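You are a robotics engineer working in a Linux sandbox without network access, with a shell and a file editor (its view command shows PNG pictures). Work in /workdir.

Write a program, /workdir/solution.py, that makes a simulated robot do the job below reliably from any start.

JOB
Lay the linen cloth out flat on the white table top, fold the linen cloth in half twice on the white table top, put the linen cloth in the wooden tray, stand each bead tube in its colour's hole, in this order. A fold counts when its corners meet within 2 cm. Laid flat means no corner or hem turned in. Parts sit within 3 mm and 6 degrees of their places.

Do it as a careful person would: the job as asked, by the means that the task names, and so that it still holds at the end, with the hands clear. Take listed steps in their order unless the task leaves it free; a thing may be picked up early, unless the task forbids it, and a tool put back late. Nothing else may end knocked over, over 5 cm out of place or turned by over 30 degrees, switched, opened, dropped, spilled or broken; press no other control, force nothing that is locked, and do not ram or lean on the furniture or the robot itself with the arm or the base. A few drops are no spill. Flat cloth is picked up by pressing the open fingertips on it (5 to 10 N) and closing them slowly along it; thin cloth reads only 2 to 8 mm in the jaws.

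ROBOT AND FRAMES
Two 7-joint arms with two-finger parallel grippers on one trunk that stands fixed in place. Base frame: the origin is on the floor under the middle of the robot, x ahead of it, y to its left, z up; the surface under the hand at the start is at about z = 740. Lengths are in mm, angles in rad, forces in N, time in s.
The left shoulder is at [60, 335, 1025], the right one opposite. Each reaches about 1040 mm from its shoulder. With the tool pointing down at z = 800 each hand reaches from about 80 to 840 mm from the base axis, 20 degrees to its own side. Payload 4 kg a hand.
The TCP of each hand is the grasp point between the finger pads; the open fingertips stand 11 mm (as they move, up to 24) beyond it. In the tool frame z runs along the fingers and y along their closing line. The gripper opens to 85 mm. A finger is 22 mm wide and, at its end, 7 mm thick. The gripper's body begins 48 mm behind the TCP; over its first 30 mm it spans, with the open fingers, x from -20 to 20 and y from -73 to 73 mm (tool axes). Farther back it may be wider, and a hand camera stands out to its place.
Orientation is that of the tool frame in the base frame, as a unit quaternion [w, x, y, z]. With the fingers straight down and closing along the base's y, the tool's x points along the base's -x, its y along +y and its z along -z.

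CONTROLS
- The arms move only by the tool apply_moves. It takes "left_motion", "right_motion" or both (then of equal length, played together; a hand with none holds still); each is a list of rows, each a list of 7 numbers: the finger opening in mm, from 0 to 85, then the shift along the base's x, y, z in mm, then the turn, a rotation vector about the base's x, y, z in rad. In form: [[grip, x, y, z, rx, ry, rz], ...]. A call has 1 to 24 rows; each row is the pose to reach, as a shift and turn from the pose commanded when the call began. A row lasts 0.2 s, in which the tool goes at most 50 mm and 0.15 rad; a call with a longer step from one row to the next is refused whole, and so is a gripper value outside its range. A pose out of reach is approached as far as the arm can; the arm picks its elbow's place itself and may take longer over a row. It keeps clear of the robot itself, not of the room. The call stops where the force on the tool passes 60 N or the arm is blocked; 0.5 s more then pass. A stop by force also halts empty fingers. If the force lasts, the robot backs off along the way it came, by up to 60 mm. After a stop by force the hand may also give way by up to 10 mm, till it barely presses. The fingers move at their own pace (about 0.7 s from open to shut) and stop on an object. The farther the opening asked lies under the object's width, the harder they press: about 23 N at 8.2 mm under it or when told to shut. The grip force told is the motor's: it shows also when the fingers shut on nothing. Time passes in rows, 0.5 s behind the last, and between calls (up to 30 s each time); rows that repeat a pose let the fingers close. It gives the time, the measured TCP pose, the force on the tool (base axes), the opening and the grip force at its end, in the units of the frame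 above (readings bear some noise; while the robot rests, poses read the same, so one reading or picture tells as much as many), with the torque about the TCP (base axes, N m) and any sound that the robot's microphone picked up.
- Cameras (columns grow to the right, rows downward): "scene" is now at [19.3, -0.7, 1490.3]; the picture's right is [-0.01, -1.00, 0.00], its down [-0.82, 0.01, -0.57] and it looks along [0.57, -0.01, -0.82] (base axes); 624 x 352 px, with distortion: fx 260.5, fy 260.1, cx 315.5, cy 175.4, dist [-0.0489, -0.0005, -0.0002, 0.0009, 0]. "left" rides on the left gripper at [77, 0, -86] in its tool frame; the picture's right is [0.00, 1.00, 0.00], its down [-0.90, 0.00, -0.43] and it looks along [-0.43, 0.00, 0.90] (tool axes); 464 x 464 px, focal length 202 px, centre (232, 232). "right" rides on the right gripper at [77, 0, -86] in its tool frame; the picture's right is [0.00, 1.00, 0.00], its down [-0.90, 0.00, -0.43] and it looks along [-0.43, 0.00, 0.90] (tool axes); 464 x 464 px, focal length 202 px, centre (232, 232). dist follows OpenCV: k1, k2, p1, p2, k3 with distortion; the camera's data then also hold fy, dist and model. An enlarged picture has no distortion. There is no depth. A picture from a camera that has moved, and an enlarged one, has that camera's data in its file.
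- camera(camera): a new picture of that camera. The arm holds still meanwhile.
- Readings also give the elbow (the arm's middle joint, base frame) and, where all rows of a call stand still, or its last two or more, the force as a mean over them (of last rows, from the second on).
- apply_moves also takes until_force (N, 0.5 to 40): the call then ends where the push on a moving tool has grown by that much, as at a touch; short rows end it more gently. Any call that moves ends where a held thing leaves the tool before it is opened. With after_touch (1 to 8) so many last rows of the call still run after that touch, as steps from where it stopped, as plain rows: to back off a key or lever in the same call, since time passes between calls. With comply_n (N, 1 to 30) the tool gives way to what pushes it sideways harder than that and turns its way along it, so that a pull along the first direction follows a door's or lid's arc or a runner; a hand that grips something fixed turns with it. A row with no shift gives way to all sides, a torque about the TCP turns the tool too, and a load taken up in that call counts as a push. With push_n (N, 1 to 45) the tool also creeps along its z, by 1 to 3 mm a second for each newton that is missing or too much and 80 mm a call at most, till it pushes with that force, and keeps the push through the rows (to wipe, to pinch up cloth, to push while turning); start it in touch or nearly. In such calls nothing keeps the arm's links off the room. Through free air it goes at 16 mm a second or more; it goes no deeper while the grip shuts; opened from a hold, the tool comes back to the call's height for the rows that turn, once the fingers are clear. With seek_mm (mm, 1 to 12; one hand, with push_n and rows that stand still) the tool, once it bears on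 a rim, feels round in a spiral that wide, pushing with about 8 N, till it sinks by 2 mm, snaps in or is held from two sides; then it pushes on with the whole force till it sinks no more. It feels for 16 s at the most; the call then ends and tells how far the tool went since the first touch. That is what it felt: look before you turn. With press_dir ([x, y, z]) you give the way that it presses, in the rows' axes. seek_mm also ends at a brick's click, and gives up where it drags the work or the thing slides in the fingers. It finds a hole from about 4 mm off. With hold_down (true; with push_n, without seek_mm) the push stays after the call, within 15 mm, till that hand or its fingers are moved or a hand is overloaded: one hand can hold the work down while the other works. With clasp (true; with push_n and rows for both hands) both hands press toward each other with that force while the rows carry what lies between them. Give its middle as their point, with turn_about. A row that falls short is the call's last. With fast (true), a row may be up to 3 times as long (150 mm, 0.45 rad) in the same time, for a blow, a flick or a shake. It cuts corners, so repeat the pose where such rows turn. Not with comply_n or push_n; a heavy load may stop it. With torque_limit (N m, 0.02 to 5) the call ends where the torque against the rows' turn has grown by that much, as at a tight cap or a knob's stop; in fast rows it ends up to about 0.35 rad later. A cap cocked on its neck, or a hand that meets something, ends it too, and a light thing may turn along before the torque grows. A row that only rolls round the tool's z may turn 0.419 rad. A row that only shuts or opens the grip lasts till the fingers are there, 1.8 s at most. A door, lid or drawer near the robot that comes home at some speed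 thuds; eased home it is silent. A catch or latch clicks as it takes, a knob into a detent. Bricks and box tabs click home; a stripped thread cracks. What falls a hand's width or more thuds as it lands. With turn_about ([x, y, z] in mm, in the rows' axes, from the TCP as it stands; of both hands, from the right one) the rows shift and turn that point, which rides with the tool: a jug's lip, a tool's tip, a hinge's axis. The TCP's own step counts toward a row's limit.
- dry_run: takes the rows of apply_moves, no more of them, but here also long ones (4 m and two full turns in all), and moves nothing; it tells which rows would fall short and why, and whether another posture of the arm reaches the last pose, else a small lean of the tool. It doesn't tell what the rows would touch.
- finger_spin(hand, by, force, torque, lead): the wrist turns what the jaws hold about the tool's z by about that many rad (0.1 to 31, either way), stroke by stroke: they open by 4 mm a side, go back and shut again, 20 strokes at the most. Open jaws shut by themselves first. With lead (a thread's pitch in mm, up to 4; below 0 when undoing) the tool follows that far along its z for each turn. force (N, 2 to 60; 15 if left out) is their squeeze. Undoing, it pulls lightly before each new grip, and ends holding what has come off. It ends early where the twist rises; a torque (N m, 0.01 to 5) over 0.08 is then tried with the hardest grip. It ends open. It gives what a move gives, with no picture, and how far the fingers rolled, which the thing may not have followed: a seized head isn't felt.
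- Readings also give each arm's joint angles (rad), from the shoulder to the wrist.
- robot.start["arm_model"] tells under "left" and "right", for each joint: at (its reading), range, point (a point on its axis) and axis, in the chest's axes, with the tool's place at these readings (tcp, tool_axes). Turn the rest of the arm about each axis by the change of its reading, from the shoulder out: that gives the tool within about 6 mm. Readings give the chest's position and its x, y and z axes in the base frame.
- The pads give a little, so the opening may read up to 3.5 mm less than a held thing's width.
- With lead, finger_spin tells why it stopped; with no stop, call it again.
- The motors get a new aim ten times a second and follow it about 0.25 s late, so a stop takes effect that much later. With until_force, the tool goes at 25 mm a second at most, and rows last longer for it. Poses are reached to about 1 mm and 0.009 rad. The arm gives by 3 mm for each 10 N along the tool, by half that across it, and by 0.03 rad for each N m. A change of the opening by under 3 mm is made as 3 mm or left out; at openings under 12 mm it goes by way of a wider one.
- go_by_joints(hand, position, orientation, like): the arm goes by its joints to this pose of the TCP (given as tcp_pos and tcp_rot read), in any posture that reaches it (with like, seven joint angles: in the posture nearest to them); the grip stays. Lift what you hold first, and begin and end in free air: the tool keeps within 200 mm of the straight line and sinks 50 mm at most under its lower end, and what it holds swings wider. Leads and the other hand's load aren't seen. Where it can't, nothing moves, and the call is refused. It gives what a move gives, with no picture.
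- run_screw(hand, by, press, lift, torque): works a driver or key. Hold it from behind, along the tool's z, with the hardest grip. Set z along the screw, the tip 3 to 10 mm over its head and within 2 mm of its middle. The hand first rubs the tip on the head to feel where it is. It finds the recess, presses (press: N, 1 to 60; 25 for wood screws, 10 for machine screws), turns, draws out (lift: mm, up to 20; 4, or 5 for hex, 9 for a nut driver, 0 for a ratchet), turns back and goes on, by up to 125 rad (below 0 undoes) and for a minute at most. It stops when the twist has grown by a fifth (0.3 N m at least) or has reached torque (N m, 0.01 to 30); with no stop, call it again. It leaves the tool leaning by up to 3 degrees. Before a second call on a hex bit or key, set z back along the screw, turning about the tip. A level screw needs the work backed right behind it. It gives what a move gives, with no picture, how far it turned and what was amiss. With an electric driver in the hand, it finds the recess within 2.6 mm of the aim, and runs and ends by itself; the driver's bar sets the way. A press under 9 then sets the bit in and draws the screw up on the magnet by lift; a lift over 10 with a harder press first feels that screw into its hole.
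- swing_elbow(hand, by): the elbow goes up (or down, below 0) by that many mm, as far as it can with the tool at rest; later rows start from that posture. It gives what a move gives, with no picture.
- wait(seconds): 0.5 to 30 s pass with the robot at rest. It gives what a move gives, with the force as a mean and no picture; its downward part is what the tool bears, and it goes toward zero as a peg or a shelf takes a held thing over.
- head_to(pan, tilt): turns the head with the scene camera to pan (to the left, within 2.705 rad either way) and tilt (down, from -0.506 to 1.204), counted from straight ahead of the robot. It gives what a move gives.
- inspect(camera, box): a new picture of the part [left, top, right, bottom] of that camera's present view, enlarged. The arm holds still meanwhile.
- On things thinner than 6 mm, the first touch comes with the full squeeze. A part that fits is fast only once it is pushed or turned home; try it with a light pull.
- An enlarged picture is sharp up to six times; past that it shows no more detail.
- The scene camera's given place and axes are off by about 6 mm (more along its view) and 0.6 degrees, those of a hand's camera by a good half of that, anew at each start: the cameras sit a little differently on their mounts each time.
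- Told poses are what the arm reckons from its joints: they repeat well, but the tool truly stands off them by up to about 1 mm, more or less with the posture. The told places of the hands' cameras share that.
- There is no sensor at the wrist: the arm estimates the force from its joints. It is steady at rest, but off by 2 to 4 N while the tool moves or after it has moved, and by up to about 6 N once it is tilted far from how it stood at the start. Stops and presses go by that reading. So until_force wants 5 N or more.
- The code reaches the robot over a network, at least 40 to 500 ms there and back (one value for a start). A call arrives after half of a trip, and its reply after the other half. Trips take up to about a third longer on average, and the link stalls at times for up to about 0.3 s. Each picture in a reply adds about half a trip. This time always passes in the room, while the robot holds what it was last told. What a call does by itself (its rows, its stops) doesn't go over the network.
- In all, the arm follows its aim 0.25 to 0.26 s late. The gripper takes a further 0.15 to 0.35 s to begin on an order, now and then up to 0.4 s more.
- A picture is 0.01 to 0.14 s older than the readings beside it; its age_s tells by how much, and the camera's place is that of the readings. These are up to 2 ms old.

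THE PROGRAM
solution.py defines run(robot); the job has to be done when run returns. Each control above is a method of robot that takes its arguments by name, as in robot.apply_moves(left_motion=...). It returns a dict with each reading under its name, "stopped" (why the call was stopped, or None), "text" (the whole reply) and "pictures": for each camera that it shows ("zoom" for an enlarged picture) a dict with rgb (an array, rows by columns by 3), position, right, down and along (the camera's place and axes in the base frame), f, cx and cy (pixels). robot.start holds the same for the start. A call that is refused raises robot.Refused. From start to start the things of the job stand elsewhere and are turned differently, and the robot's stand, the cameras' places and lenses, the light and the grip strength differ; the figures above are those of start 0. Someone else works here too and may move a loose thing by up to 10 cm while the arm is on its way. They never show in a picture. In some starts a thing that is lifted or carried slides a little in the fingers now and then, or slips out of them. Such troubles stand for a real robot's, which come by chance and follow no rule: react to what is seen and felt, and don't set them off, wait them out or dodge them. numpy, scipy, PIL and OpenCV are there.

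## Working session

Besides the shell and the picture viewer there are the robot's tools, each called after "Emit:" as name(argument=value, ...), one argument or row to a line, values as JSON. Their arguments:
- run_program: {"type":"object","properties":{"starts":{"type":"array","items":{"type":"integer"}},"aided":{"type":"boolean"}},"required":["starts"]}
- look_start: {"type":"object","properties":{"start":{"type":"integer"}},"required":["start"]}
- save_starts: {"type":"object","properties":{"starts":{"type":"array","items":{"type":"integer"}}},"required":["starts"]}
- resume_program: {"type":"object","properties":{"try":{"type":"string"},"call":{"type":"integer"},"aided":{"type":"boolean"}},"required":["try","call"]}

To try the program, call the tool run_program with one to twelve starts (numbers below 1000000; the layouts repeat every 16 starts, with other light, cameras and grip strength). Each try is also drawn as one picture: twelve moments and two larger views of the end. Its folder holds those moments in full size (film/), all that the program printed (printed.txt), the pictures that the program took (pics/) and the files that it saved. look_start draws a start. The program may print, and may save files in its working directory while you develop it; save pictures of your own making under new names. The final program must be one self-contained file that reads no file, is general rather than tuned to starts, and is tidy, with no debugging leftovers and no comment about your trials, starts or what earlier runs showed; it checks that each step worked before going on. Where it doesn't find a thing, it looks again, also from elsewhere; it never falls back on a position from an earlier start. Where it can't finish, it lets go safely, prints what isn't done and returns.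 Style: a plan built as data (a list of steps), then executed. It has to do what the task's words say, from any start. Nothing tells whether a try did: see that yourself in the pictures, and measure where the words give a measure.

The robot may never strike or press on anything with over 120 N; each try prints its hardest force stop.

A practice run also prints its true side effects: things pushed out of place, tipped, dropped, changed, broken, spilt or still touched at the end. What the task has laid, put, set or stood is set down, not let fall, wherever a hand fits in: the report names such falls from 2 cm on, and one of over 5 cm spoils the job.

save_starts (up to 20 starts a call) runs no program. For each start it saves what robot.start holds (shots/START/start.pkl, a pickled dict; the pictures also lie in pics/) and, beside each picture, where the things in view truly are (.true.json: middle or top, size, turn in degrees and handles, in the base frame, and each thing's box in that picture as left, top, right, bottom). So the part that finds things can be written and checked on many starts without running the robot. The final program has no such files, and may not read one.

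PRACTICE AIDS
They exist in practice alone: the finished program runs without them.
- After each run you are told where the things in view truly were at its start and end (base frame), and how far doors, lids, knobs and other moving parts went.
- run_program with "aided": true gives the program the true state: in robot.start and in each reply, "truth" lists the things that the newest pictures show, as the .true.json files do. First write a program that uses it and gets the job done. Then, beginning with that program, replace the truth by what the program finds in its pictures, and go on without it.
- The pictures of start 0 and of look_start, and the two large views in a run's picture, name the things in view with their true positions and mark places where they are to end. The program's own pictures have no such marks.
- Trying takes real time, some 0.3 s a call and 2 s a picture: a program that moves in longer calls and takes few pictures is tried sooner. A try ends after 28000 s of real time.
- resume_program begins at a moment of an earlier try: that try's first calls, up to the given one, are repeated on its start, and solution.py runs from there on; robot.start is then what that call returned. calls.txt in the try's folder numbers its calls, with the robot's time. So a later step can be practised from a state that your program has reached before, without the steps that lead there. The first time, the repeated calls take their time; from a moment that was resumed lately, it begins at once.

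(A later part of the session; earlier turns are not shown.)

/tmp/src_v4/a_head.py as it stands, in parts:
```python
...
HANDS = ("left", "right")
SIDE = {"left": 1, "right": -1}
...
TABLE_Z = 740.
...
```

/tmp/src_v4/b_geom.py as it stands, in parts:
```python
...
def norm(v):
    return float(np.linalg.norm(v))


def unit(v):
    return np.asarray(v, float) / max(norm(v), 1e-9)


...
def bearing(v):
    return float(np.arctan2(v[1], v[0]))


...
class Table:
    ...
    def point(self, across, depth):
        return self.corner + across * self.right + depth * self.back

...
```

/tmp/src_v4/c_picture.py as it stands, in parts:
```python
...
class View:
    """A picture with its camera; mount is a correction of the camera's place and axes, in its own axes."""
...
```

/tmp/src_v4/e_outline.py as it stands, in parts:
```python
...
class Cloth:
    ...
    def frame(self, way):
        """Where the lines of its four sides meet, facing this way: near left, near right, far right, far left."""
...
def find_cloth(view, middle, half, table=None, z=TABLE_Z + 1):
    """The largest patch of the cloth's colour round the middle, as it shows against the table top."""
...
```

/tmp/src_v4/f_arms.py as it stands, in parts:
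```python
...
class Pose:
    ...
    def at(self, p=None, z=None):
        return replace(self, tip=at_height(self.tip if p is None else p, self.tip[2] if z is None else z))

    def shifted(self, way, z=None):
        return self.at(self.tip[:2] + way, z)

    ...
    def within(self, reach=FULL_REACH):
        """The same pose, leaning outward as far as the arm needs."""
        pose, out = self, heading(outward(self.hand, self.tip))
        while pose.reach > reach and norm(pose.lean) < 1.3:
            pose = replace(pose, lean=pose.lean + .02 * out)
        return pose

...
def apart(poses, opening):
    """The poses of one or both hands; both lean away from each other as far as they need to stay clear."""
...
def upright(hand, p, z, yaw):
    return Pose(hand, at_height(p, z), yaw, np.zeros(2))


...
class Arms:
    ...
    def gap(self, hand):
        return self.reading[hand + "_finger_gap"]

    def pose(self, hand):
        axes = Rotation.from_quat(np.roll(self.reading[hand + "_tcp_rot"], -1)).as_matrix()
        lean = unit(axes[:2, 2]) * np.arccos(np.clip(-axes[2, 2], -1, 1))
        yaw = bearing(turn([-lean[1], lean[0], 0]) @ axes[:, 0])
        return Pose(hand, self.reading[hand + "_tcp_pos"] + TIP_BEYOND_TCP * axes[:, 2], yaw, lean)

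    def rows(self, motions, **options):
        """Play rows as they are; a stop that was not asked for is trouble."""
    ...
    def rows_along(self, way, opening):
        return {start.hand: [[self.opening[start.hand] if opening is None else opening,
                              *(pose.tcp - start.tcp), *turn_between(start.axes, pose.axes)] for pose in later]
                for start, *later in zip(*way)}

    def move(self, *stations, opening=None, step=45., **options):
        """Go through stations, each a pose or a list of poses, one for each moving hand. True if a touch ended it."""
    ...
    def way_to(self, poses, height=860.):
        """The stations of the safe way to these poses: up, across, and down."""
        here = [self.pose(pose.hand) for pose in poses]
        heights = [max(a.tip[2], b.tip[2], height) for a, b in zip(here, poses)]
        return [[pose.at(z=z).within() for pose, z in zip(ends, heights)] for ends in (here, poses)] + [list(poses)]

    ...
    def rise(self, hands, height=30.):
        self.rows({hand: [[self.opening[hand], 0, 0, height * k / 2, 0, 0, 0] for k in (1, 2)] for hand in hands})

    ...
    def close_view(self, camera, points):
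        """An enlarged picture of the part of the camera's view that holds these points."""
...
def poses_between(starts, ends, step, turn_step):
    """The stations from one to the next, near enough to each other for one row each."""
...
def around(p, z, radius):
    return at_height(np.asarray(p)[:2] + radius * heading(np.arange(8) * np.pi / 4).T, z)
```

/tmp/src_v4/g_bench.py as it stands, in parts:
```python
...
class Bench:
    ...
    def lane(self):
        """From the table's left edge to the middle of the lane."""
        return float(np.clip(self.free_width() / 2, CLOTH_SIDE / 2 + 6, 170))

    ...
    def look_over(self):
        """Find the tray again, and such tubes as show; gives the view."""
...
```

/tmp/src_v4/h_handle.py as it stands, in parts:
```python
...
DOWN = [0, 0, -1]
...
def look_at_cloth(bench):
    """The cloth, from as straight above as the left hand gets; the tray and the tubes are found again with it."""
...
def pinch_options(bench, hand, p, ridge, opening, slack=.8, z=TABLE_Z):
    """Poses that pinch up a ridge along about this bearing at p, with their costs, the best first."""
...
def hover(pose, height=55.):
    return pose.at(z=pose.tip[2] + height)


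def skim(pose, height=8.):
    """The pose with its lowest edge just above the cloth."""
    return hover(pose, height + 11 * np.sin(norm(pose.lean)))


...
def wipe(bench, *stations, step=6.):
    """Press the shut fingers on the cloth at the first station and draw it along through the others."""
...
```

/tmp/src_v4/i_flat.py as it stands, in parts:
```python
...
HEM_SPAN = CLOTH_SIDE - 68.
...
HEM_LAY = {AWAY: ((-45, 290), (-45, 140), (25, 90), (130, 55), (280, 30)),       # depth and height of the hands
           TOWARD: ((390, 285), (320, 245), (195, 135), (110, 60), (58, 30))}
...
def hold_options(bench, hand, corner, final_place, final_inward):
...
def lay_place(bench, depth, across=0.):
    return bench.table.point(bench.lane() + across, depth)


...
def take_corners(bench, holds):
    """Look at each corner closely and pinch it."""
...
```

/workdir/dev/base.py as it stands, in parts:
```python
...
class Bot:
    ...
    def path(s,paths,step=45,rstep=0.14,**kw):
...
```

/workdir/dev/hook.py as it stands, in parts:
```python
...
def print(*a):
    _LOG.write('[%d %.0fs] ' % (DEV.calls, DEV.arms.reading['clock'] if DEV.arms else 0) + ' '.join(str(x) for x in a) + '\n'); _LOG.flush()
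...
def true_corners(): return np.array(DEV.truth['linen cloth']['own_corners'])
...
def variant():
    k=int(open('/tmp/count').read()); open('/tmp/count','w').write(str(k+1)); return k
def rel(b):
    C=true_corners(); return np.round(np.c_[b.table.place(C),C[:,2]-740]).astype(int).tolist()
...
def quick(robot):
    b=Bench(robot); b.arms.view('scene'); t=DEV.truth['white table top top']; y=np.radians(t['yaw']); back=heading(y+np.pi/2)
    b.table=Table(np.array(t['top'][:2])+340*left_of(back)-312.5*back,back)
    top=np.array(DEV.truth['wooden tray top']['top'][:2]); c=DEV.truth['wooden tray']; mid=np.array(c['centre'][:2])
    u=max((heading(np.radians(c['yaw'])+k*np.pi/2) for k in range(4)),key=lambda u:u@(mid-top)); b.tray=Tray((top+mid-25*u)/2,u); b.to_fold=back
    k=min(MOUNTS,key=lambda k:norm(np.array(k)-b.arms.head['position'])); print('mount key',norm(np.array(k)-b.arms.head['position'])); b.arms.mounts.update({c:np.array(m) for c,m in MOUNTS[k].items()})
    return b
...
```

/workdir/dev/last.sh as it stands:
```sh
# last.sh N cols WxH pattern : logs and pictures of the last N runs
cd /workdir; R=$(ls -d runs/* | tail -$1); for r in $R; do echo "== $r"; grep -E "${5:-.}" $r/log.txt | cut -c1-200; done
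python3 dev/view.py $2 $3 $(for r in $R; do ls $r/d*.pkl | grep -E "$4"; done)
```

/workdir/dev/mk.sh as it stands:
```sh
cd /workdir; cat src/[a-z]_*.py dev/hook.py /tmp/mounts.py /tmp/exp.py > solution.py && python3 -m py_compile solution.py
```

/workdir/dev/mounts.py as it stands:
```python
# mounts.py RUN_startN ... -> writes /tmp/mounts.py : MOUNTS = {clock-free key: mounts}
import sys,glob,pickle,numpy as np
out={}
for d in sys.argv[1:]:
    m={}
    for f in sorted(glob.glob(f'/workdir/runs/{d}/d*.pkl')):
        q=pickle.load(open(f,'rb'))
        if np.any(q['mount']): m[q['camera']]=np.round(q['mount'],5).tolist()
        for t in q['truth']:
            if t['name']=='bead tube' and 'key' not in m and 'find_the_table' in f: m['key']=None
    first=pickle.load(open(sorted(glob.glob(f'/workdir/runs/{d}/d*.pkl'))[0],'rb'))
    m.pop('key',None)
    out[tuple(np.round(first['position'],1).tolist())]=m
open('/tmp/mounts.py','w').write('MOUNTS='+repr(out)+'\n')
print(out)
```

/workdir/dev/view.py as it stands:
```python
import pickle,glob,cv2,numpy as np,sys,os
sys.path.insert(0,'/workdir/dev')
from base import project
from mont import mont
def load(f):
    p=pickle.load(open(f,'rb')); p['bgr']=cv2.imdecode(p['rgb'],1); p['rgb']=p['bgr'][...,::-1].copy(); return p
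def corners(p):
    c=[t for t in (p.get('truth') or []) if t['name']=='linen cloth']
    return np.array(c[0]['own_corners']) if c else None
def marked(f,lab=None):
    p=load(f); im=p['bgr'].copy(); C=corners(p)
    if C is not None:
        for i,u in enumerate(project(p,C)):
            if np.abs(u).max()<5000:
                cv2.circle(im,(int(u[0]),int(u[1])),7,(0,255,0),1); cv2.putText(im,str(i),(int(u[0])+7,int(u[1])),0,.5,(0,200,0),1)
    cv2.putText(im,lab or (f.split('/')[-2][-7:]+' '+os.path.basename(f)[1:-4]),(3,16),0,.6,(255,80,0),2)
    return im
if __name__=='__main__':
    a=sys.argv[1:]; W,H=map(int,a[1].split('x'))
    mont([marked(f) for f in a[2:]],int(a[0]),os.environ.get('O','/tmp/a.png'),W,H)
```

View /tmp/a.png

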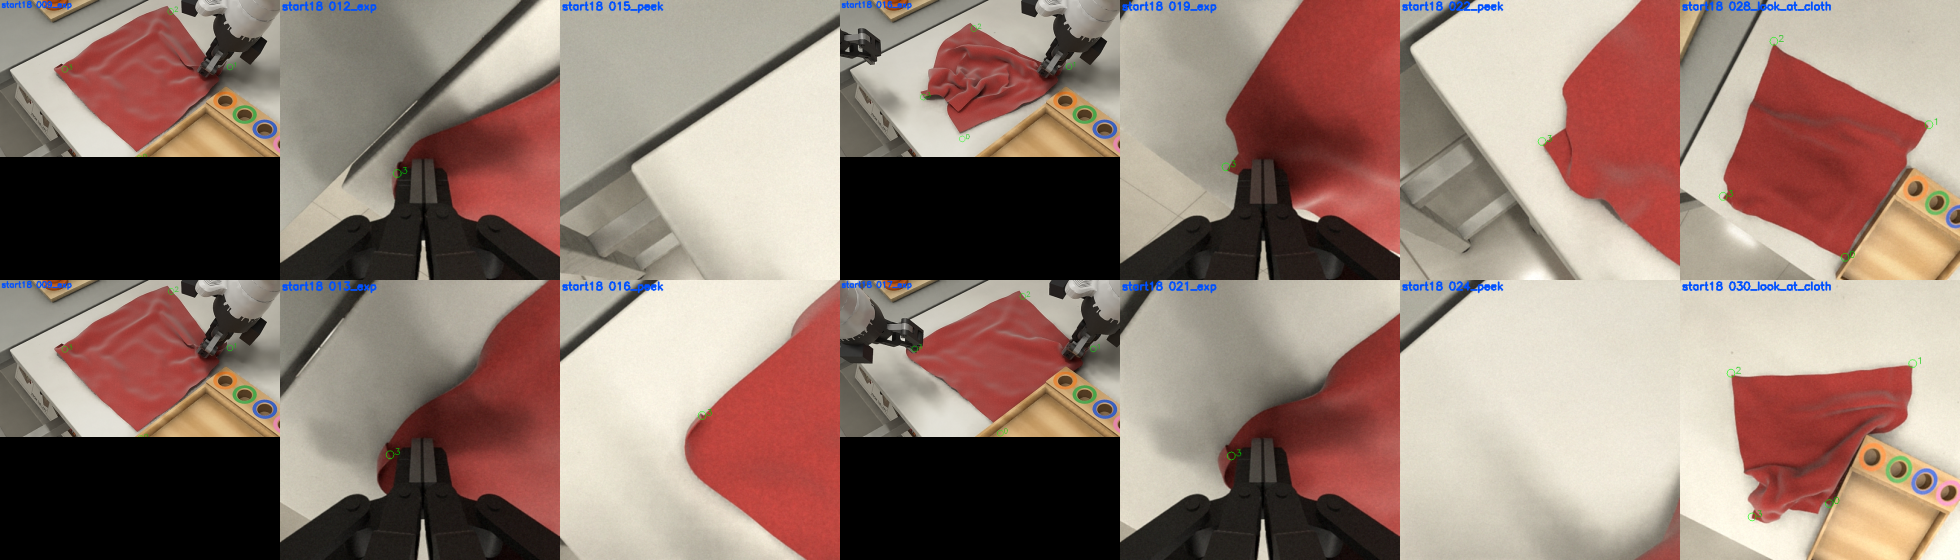

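```bash
cd /workdir; cat > /tmp/lib.py <<'E'
def sides():
    C=true_corners(); return np.linalg.norm(C-np.roll(C,-1,0),axis=1).round().tolist(),np.linalg.norm(C[:2]-C[2:],axis=1).round().tolist(),(C[:,2]-740).tolist()
E
cat /tmp/lib.py > /tmp/exp.py; cat >> /tmp/exp.py <<'E'
def exp(robot):
    k=variant(); b=quick(robot); b.look_over(); T=b.table; a=b.arms
    C=true_corners()[:,:2]; out=unit(C[3]-C[1]); print(sides())
    if k==0:
        s=T.point(70,108); Q=pinch_options(b,'left',s,bearing(T.back)+np.pi/2,0,.3)[0][1]
        wipe(b,[Q],[Q.at(T.point(70,8))]); a.close_view('scene',around(T.point(60,0),740,90)); print(rel(b))
        wipe(b,[Q.at(T.point(70,10))],[Q.at(T.point(70,110))]); a.close_view('scene',around(T.point(60,60),740,90)); print(sides())
        s=T.point(70,108); wipe(b,[Q],[Q.at(T.point(70,8))]); 
        P=pinch_options(b,'right',T.point(110,120),bearing(T.back)+np.pi/2,0,1.5)[0][1]; G=Q.at(T.point(55,0)); G,P=apart([G,P],5)
        a.move(*a.way_to([hover(G),hover(P)],820.),[skim(G,6.),skim(P,3.)],opening=1)
        w=[[P]]*4+poses_between([P],[P.shifted(90*T.back)],6,.14)
        a.rows(a.rows_along(w,None),push_n=4,press_dir=DOWN); a.close_view('scene',around(T.point(60,30),740,90)); a.rise(HANDS,50)
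        look_at_cloth(b); print(sides())
    else:
        cloth=look_at_cloth(b); way=1
        cs=[min(cloth.corners,key=lambda c:norm(c.point-C[i])) for i in (2,1)]
        lefts,rights=(hold_options(b,hand,corner,lay_place(b,HEM_LAY[way][-1][0],-SIDE[hand]*HEM_SPAN/2),SIDE[hand]*T.right-way*T.back) for hand,corner in zip(HANDS,cs))
        holds=[lefts[0][1],rights[0][1]]; take_corners(b,holds)
        def hands_at(depth,height,span):
            return [upright(hand,lay_place(b,depth,-SIDE[hand]*span/2),TABLE_Z+height,hold.final_yaw).within(700) for hand,hold in zip(HANDS,holds)]
        a.move([a.pose(h).at(z=TABLE_Z+210).within() for h in HANDS],hands_at(390,285,190),step=40)
        a.move(hands_at(390,285,HEM_SPAN),step=8,until_force=5)
        a.move(*[hands_at(d,h,HEM_SPAN) for d,h in HEM_LAY[-1][1:]],step=25)
        a.close_view('scene',around(T.point(150,150),760,200))
        a.move(*[hands_at(50,30,HEM_SPAN)]*4,opening=30); a.move(hands_at(10,25,HEM_SPAN+30),hands_at(-10,80,HEM_SPAN+30),step=15)
        look_at_cloth(b); print(sides())
E
echo 0 > /tmp/count; sh dev/mk.sh
```

```text
(no output)
```

Emit:
resume_program(
  try="044_start18",
  call=132,
  aided=true,
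)

```text
start 18: the program ran to its end; ended at 371 s after 24 calls; force stops 0; side effects: none; picture: runs/059_start18/film.png
truly, at the start (base frame, mm): linen cloth middle [778.0, 224.0, 760.0], its own corners [[786.0, 315.0, 766.0], [762.0, 252.0, 742.0], [696.0, 223.0, 741.0], [881.0, 178.0, 741.0]], 27% lying open; white table top top [704.0, 36.0, 740.0], turned -135.0 degrees; wooden tray top [524.0, 110.0, 745.0], turned -128.0 degrees; wooden tray middle [544.0, 94.0, 754.0], turned -128.0 degrees; bead tube middle [563.0, -163.0, 768.0], turned 13.0 degrees; bead tube middle [432.0, -120.0, 768.0], turned -120.0 degrees; bead tube middle [692.0, -201.0, 768.0], turned -168.0 degrees; bead tube middle [744.0, -130.0, 768.0], turned 69.0 degrees
truly, at the end (base frame, mm): linen cloth middle [728.0, 319.0, 743.0], its own corners [[541.0, 285.0, 741.0], [757.0, 138.0, 744.0], [914.0, 352.0, 743.0], [696.0, 476.0, 747.0]], 91% lying open; white table top top [704.0, 36.0, 740.0], turned -135.0 degrees; wooden tray top [523.0, 109.0, 745.0], turned -128.0 degrees; wooden tray middle [543.0, 93.0, 754.0], turned -128.0 degrees; bead tube middle [563.0, -163.0, 768.0], turned 13.0 degrees; bead tube middle [432.0, -120.0, 768.0], turned -120.0 degrees; bead tube middle [692.0, -201.0, 768.0], turned -168.0 degrees; bead tube middle [744.0, -130.0, 768.0], turned 69.0 degrees; door middle [298.0, -864.0, 999.0], turned to 0.0 degrees (shut 0.0, open 100.0); cone holder middle [906.0, 463.0, 774.0], turned -135.0 degrees; tension disc middle [951.0, 418.0, 762.0], turned -135.0 degrees; tension weight middle [988.0, 381.0, 759.0], turned -135.0 degrees
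truly, parts that move: door turns from 0 (shut) to 100 (open) degrees: 0 at the start, 0 to 0 on the way, 0 at the end
```

Emit:
resume_program(
  try="044_start18",
  call=132,
  aided=true,
)

```text
start 18: the program ran to its end; ended at 361 s after 23 calls; force stops 0; side effects: none; picture: runs/060_start18/film.png
truly, at the start (base frame, mm): linen cloth middle [778.0, 224.0, 760.0], its own corners [[786.0, 315.0, 766.0], [762.0, 252.0, 742.0], [696.0, 223.0, 741.0], [881.0, 178.0, 741.0]], 27% lying open; white table top top [704.0, 36.0, 740.0], turned -135.0 degrees; wooden tray top [524.0, 110.0, 745.0], turned -128.0 degrees; wooden tray middle [544.0, 94.0, 754.0], turned -128.0 degrees; bead tube middle [563.0, -163.0, 768.0], turned 13.0 degrees; bead tube middle [432.0, -120.0, 768.0], turned -120.0 degrees; bead tube middle [692.0, -201.0, 768.0], turned -168.0 degrees; bead tube middle [744.0, -130.0, 768.0], turned 69.0 degrees
truly, at the end (base frame, mm): linen cloth middle [721.0, 320.0, 745.0], its own corners [[769.0, 146.0, 741.0], [605.0, 250.0, 767.0], [758.0, 439.0, 745.0], [856.0, 361.0, 758.0]], 68% lying open; white table top top [704.0, 36.0, 740.0], turned -135.0 degrees; wooden tray top [523.0, 109.0, 745.0], turned -128.0 degrees; wooden tray middle [543.0, 93.0, 754.0], turned -128.0 degrees; bead tube middle [563.0, -163.0, 768.0], turned 13.0 degrees; bead tube middle [432.0, -120.0, 768.0], turned -120.0 degrees; bead tube middle [692.0, -201.0, 768.0], turned -168.0 degrees; bead tube middle [744.0, -130.0, 768.0], turned 69.0 degrees; cone holder middle [906.0, 463.0, 774.0], turned -135.0 degrees; door middle [298.0, -864.0, 999.0], turned to 0.0 degrees (shut 0.0, open 100.0); tension disc middle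 [951.0, 418.0, 762.0], turned -135.0 degrees; tension weight middle [988.0, 381.0, 759.0], turned -135.0 degrees; violet cord cone middle [1033.0, 336.0, 813.0], turned -135.0 degrees; tension disc middle [961.0, 521.0, 762.0], turned -135.0 degrees
truly, parts that move: door turns from 0 (shut) to 100 (open) degrees: 0 at the start, 0 to 0 on the way, 0 at the end
```

```bash
cd /workdir; sh dev/last.sh 2 4 400x400 'look_at|exp|peek'
```

```text
== runs/059_start18
[1 316s] mount key 0.0
[3 319s] ([251.0, 265.0, 251.0, 242.0], [381.0, 331.0], [1.0, 4.0, 3.0, 7.0])
[7 332s] [[303, 12, 1], [228, 267, 5], [-26, 204, 3], [54, -25, -16]]
[11 339s] ([260.0, 258.0, 207.0, 234.0], [376.0, 293.0], [2.0, 4.0, 2.0, 5.0])
[24 371s] STATE area 0.91 open 0.91 it is not spread out [[279, 21, 1], [230, 278, 4], [-32, 238, 3], [35, -4, 7]]
[24 371s] ([261.0, 265.0, 251.0, 246.0], [379.0, 343.0], [1.0, 4.0, 3.0, 7.0])
== runs/060_start18
[1 316s] mount key 0.0
[3 319s] ([251.0, 265.0, 251.0, 242.0], [381.0, 331.0], [1.0, 4.0, 3.0, 7.0])
[6 324s] STATE area 0.89 open 0.88 it is not spread out [[295, 52, 1], [287, 303, 4], [23, 319, 3], [53, 69, 7]]
[12 336s] pinched [('left', 1.6), ('right', 2.0)]
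[23 361s] STATE area 0.68 open 0.68  [[216, 281, 1], [259, 91, 27], [17, 66, 5], [3, 190, 18]]
[23 361s] ([196.0, 244.0, 126.0, 233.0], [293.0, 275.0], [1.0, 27.0, 5.0, 18.0])
```

View /tmp/a.png

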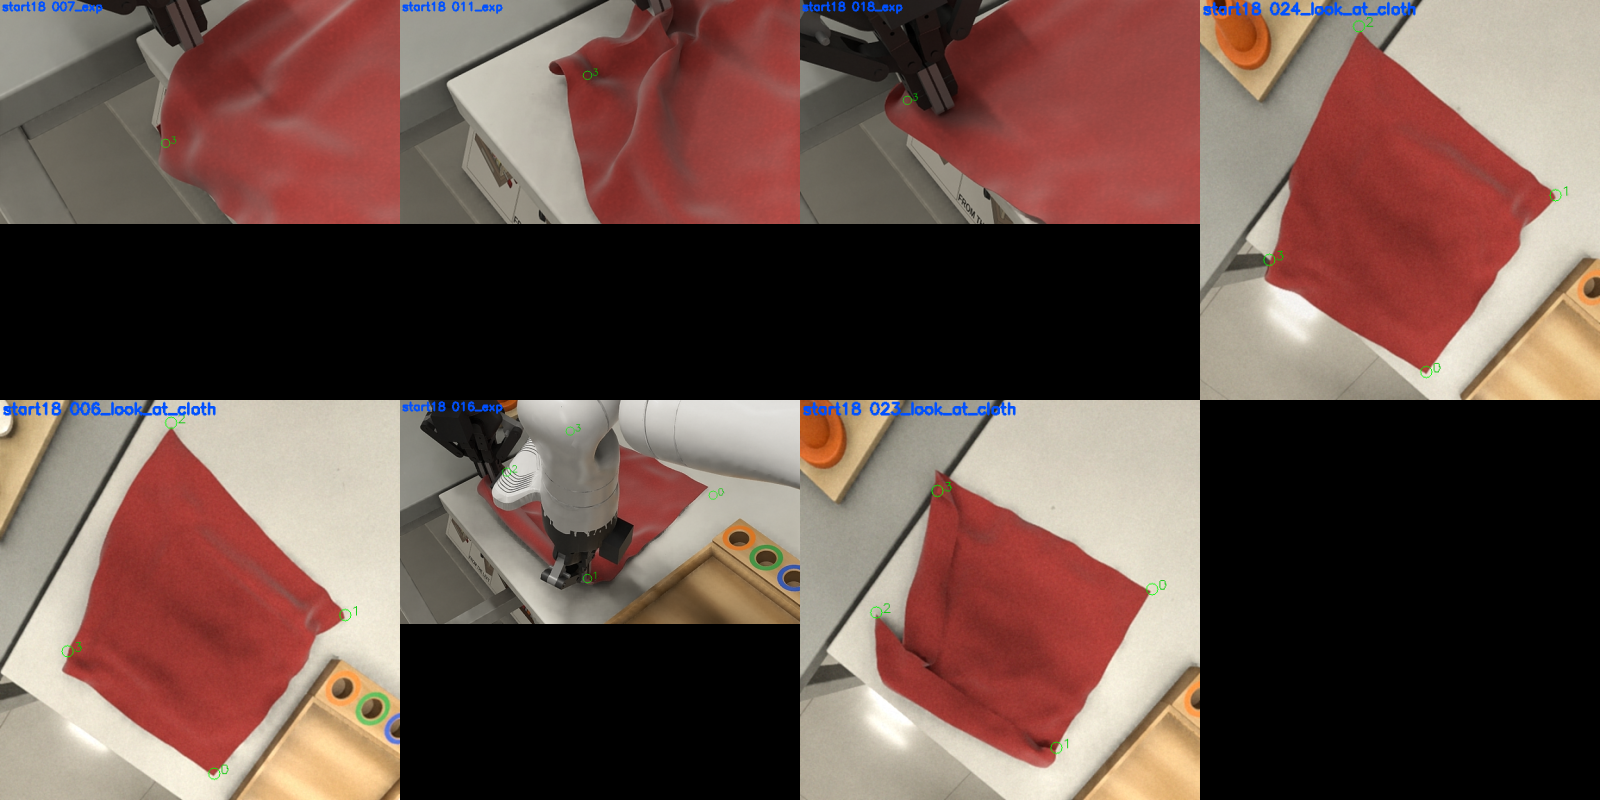

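```bash
cd /workdir; cat > dev/flaps.py <<'E'
# flaps.py RUN : per look, how far each true corner is from the nearest convex corner of the outline
import sys,glob,re,pickle,cv2,numpy as np,os
src=''.join(open(f).read() for f in sorted(glob.glob('/workdir/src/[a-e]_*.py'))); exec(src)
sys.path.insert(0,'/workdir/dev'); from view import load,corners
def cloth_of(f):
    p=load(f); C=corners(p); v=View(p,'left',p['mount']); m=np.array([t for t in p['truth'] if t['name']=='linen cloth'][0]['centre'][:2])
    return find_cloth(v,m,290),C
if __name__=='__main__':
  for d in sorted(glob.glob(f'/workdir/runs/{sys.argv[1]}_start*'),key=lambda d:int(d.split('start')[-1])):
    out=[]
    for l in open(d+'/log.txt'):
        if 'STEP fold' in l and len(sys.argv)<3: break
        if 'STATE' in l:
            n=int(l[1:].split()[0]); c,C=cloth_of(f'{d}/d{n:03d}_look_at_cloth.pkl')
            e=[min(norm(k.point-x[:2]) for k in c.corners) for x in C]
            out.append('%.2f[%s]'%(c.area/276**2,' '.join('.' if x<7 else '%d'%x for x in e)))
        elif 'ACT' in l: out.append(l.split('ACT ')[1][0].upper()+''.join(re.findall(r'c(\d)@',l)))
        elif 'stroke' in l and out[-1]!='s': out.append('s')
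        elif 'TROUBLE' in l: out.append('!')
    print(d.split('start')[-1],' '.join(out))
E
python3 dev/flaps.py 044; ls -d runs/0[1-4]* | cut -c6-8 | uniq -c | awk '$1>4' | tr '\n' ' '
```

```text
16 0.34[. 42 7 .] A03 0.58[. 98 . .] T23 0.87[10 . . .] s 0.89[. . . .] s 0.92[. . . .] s 0.91[. . . .] T23 0.91[9 . . .] s 0.93[. . . .] s 0.93[. . . .] T23 0.94[7 . . .]
17 0.30[. 31 . .] 0.30[. 31 . .] A03 0.59[. . . .] A32 0.84[38 . . .] A21 0.96[. . . .] s 0.96[. . . .]
18 0.27[8 53 . .] A03 0.45[. 50 . .] T23 0.64[74 . . 39] T23 0.70[77 . . 12] T23 0.71[66 . . 14] T23 0.70[. . . 24] A21 0.88[. . . 22] s 0.92[. . . 22] s 0.92[. . . 25] T01 0.94[. . . 21] T12 0.93[. . . 19] A03 0.93[. . . 13] T12 0.93[. . . 16] s 0.94[. . . 15] A03 0.95[. . . 13] s
19 0.23[. 49 . 8] K2 0.25[43 91 . .] A32 0.65[. . . 53] T01 0.96[. . . .]
20 0.23[7 42 . 14] K2 0.31[. 77 . .] T10 0.49[7 . . .] T13 0.43[. . . .] T13 0.39[. . . 7] K0 0.25[. 23 8 76] S 0.24[. 33 44 53] A32 ! 0.25[. 39 25 54] T02 0.45[. 38 9 52] A01 0.89[. 38 . .] s 0.91[. 37 . .] s 0.94[. 36 . .] s 0.93[. 37 . .] T32 ! 0.87[. 37 . .] s 0.91[. 37 . .] T32 0.93[. 39 . .] A30
21 0.26[. 59 . .] T02 0.40[11 56 12 .] A32 0.85[. . . .] s 0.89[. . . .] s 0.89[. . . .] T01 0.97[. . . .]
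22 0.23[. 59 . .] K3 0.43[54 40 120 39] A30 0.58[50 41 . 30] T21 0.81[. 39 7 .] s 0.93[. 42 . .] A30 0.85[. 12 26 .] A23 ! 0.78[. 12 30 .] A01 0.91[. 9 7 .] s 0.94[. 11 . .] s 0.97[. . . .]
24 0.26[32 52 . .] A32 0.70[63 . 8 .] A21 0.83[. . . 68] A10 0.82[. . . 60] A21 0.93[. . . .] s 0.96[. . . .] s 0.97[. . . .] T30 0.90[. 46 . .] A32 0.94[. . . .] s 0.96[. . . .] s 0.97[. . . .] s 0.97[. . . .]
26 0.29[13 48 . .] T02 0.50[15 111 . .] A32 ! 0.49[9 116 15 .] T02 0.43[30 48 . .] K3 ! 0.44[23 53 . .] S 0.25[41 44 11 11] K3 0.46[88 39 108 13] A31 0.42[. 17 23 13] T30 0.41[. 12 27 18] K0 0.21[. 17 9 9] S 0.22[. . 20 11] K1 0.35[91 11 93 .] A31 0.50[. . 69 11] T30 0.85[. 8 . 12] A10 0.95[. . . .]
28 0.28[. 64 . .] T02 0.36[. 35 . 52] A32 0.67[55 . . 48] T01 0.67[58 . . .] A21 0.86[. . . 16] T23 0.81[37 . . 35] A21 0.87[35 . . .] s 0.87[39 . . .] A10 ! 0.32[31 . . .] A02 0.28[45 10 . 59] T03 0.32[39 93 . 58] K3 0.28[. 13 . 49] S 0.24[72 52 . 39] A20 0.44[. 54 . .] A20 0.42[. 112 10 .] T30
29 0.23[25 48 . .] 0.23[25 48 . .] T02 0.39[10 . . .] A32 ! 0.39[9 . . .] A32 0.84[. . 18 .] s 0.96[. . . .]
30 0.25[. 46 33 .] K3 0.34[62 15 56 16] A30 0.45[. 9 65 .] T30 0.77[. 8 . .] A10 ! 0.73[11 8 . .] A10 0.87[8 . . .] s 0.94[7 . . .] s 0.95[. . . .]
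      6 010       5 011       8 013      12 014       9 015      12 016      12 019      12 020      12 040      12 042      12 043      12 044 
```

```bash
cd /workdir; ls runs/044_start24/pics | head -60 | tr '\n' ' '; ls runs/044_start24/pics | wc -l; sed -n 28,70p runs/044_start24/calls.txt | cut -c1-150
```

```text
000_left.json 000_left.png 000_right.json 000_right.png 000_scene.json 000_scene.png 005_scene.json 005_scene.png 006_zoom.json 006_zoom.png 009_zoom.json 009_zoom.png 011_zoom.json 011_zoom.png 014_zoom.json 014_zoom.png 016_zoom.json 016_zoom.png 019_zoom.json 019_zoom.png 020_zoom.json 020_zoom.png 021_zoom.json 021_zoom.png 024_zoom.json 024_zoom.png 026_zoom.json 026_zoom.png 029_zoom.json 029_zoom.png 031_left.json 031_left.png 034_zoom.json 034_zoom.png 036_zoom.json 036_zoom.png 041_zoom.json 041_zoom.png 042_zoom.json 042_zoom.png 060_zoom.json 060_zoom.png 063_zoom.json 063_zoom.png 067_zoom.json 067_zoom.png 068_zoom.json 068_zoom.png 083_zoom.json 083_zoom.png 085_zoom.json 085_zoom.png 089_zoom.json 089_zoom.png 090_zoom.json 090_zoom.png 104_zoom.json 104_zoom.png 107_zoom.json 107_zoom.png 140
28 57.8 s inspect
29 59.4 s dry_run
30 65.8 s apply_moves
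31 65.9 s inspect
32 66.1 s inspect
33 67.8 s apply_moves
34 71.6 s apply_moves
35 72.7 s apply_moves
36 78.1 s apply_moves
37 81.1 s apply_moves
38 82.5 s apply_moves
39 87.8 s apply_moves
40 88.7 s apply_moves
41 92.7 s apply_moves
42 93.8 s apply_moves
43 99.3 s apply_moves
44 100.5 s apply_moves
45 100.6 s inspect
46 104.7 s apply_moves
47 104.8 s inspect
48 105.7 s dry_run
49 111.2 s apply_moves
50 111.3 s inspect
51 111.5 s inspect
52 113.1 s apply_moves
53 116.8 s apply_moves
54 117.8 s apply_moves
55 122.2 s apply_moves
56 123.9 s apply_moves
57 129.1 s apply_moves
58 130.1 s apply_moves
59 134.1 s apply_moves
60 135.1 s apply_moves
61 140.6 s apply_moves
62 141.6 s apply_moves
63 141.7 s inspect
64 145.4 s apply_moves
65 145.5 s inspect
66 146.2 s dry_run
67 151.8 s apply_moves
68 151.9 s inspect
69 152.1 s inspect
70 153.9 s apply_moves
```

```bash
cd /workdir; cat /tmp/lib.py > /tmp/exp.py; cat >> /tmp/exp.py <<'E'
def exp(robot):
    b=quick(robot); b.look_over(); T=b.table; a=b.arms
    cloth=look_at_cloth(b); way=1; F=cloth.frame(T.back)
    cs=[min(cloth.corners,key=lambda c:norm(c.point-p)) for p in (F[3],F[2])]
    lefts,rights=(hold_options(b,hand,corner,lay_place(b,HEM_LAY[way][-1][0],-SIDE[hand]*HEM_SPAN/2),SIDE[hand]*T.right-way*T.back) for hand,corner in zip(HANDS,cs))
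    holds=[lefts[0][1],rights[0][1]]; take_corners(b,holds); print('lane',b.lane(),[h.pose.twist for h in holds])
    def hands_at(depth,height,span,y=0):
        return [upright(hand,lay_place(b,depth,-SIDE[hand]*span/2),TABLE_Z+height,hold.final_yaw+SIDE[hand]*y).within(700) for hand,hold in zip(HANDS,holds)]
    a.move([a.pose(h).at(z=TABLE_Z+210).within() for h in HANDS],hands_at(100,300,190),step=40)
    for span,y in ((208,0),(208,.8),(208,1.3),(222,.8),(222,0),(208,-.6),(190,0)):
        a.move(*[hands_at(100,300,span,y)]*3,step=10)
        a.close_view('scene',around(T.point(150,100),880,230)); print(span,y,rel(b),np.round(a.reading['left_ft_force']),[a.gap(h) for h in HANDS])
E
sh dev/mk.sh
```

```text
(no output)
```

Emit:
resume_program(
  try="044_start19",
  call=78,
  aided=true,
)

```text
start 19: the program ran to its end; ended at 246 s after 27 calls; force stops 0; side effects: kit cloth is still touched; picture: runs/061_start19/film.png
truly, at the start (base frame, mm): linen cloth middle [661.0, 131.0, 759.0], its own corners [[594.0, 188.0, 759.0], [635.0, 125.0, 741.0], [608.0, 78.0, 741.0], [745.0, 173.0, 741.0]], 23% lying open; white table top top [723.0, -27.0, 740.0], turned -90.0 degrees; wooden tray top [730.0, -102.0, 745.0], turned 121.0 degrees; wooden tray middle [708.0, -115.0, 754.0], turned 121.0 degrees; bead tube middle [702.0, -291.0, 768.0], turned 14.0 degrees; bead tube middle [521.0, -319.0, 768.0], turned 145.0 degrees; bead tube middle [752.0, -297.0, 768.0], turned 27.0 degrees; bead tube middle [510.0, -213.0, 768.0], turned 26.0 degrees; cone holder middle [563.0, 418.0, 774.0], turned -90.0 degrees
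truly, at the end (base frame, mm): linen cloth middle [495.0, 166.0, 944.0], its own corners [[526.0, 290.0, 807.0], [469.0, 36.0, 833.0], [538.0, 56.0, 1035.0], [536.0, 289.0, 1051.0]], 12% lying open; white table top top [723.0, -27.0, 740.0], turned -90.0 degrees; wooden tray top [730.0, -102.0, 745.0], turned 121.0 degrees; wooden tray middle [708.0, -115.0, 754.0], turned 121.0 degrees; bead tube middle [702.0, -291.0, 768.0], turned 14.0 degrees; bead tube middle [521.0, -319.0, 768.0], turned 145.0 degrees; bead tube middle [752.0, -297.0, 768.0], turned 27.0 degrees; bead tube middle [510.0, -213.0, 768.0], turned 26.0 degrees; cone holder middle [563.0, 418.0, 774.0], turned -90.0 degrees; tension disc middle [627.0, 418.0, 762.0], turned -90.0 degrees; violet cord cone middle [743.0, 418.0, 813.0], turned -90.0 degrees; tension weight middle [679.0, 418.0, 759.0], turned -90.0 degrees; tension disc middle [561.0, 498.0, 762.0], turned -90.0 degrees; spooler parts board middle [655.0, 458.0, 757.0], turned -90.0 degrees; guide mast middle [745.0, 498.0, 835.0], turned -90.0 degrees; guide arm middle [654.0, 498.0, 765.0], turned -90.0 degrees
```

```bash
cd /workdir; sh dev/last.sh 1 4 400x400 'look_at|exp|peek'
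```

```text
== runs/061_start19
[1 202s] mount key 0.0
[6 212s] STATE area 0.96 open 0.96 FLAT [[3, 6, 1], [273, 10, 12], [274, 280, 3], [8, 276, 1]]
[12 226s] pinched [('left', 1.5), ('right', 2.0)]
[12 226s] lane 146.0 [-2.223548015309025, -1.234223118019667]
[15 231s] 208 0 [[47, 108, 67], [284, 108, 109], [276, 114, 304], [28, 124, 314]] [ 0. -6. -1.] [1.5, 2.0]
[17 234s] 208 0.8 [[36, 98, 68], [273, 122, 109], [282, 106, 303], [14, 104, 313]] [-0. -8. -2.] [1.5, 2.4]
[19 236s] 208 1.3 [[35, 94, 74], [266, 138, 114], [278, 98, 300], [14, 88, 315]] [  1. -10.  -2.] [1.5, 2.4]
[21 238s] 222 0.8 [[46, 114, 69], [278, 110, 109], [276, 112, 296], [7, 104, 315]] [  1. -15.  -1.] [1.5, 2.4]
[23 241s] 222 0 [[30, 104, 67], [279, 60, 103], [260, 124, 296], [21, 124, 313]] [ -0. -18.  -1.] [2.0, 2.4]
[25 243s] 208 -0.6 [[26, 110, 69], [283, 54, 93], [239, 124, 296], [42, 130, 314]] [  0. -22.   0.] [2.0, 2.8]
[27 246s] 190 0 [[22, 114, 67], [278, 60, 93], [257, 128, 295], [24, 126, 311]] [-0. -6.  0.] [1.5, 2.4]
```

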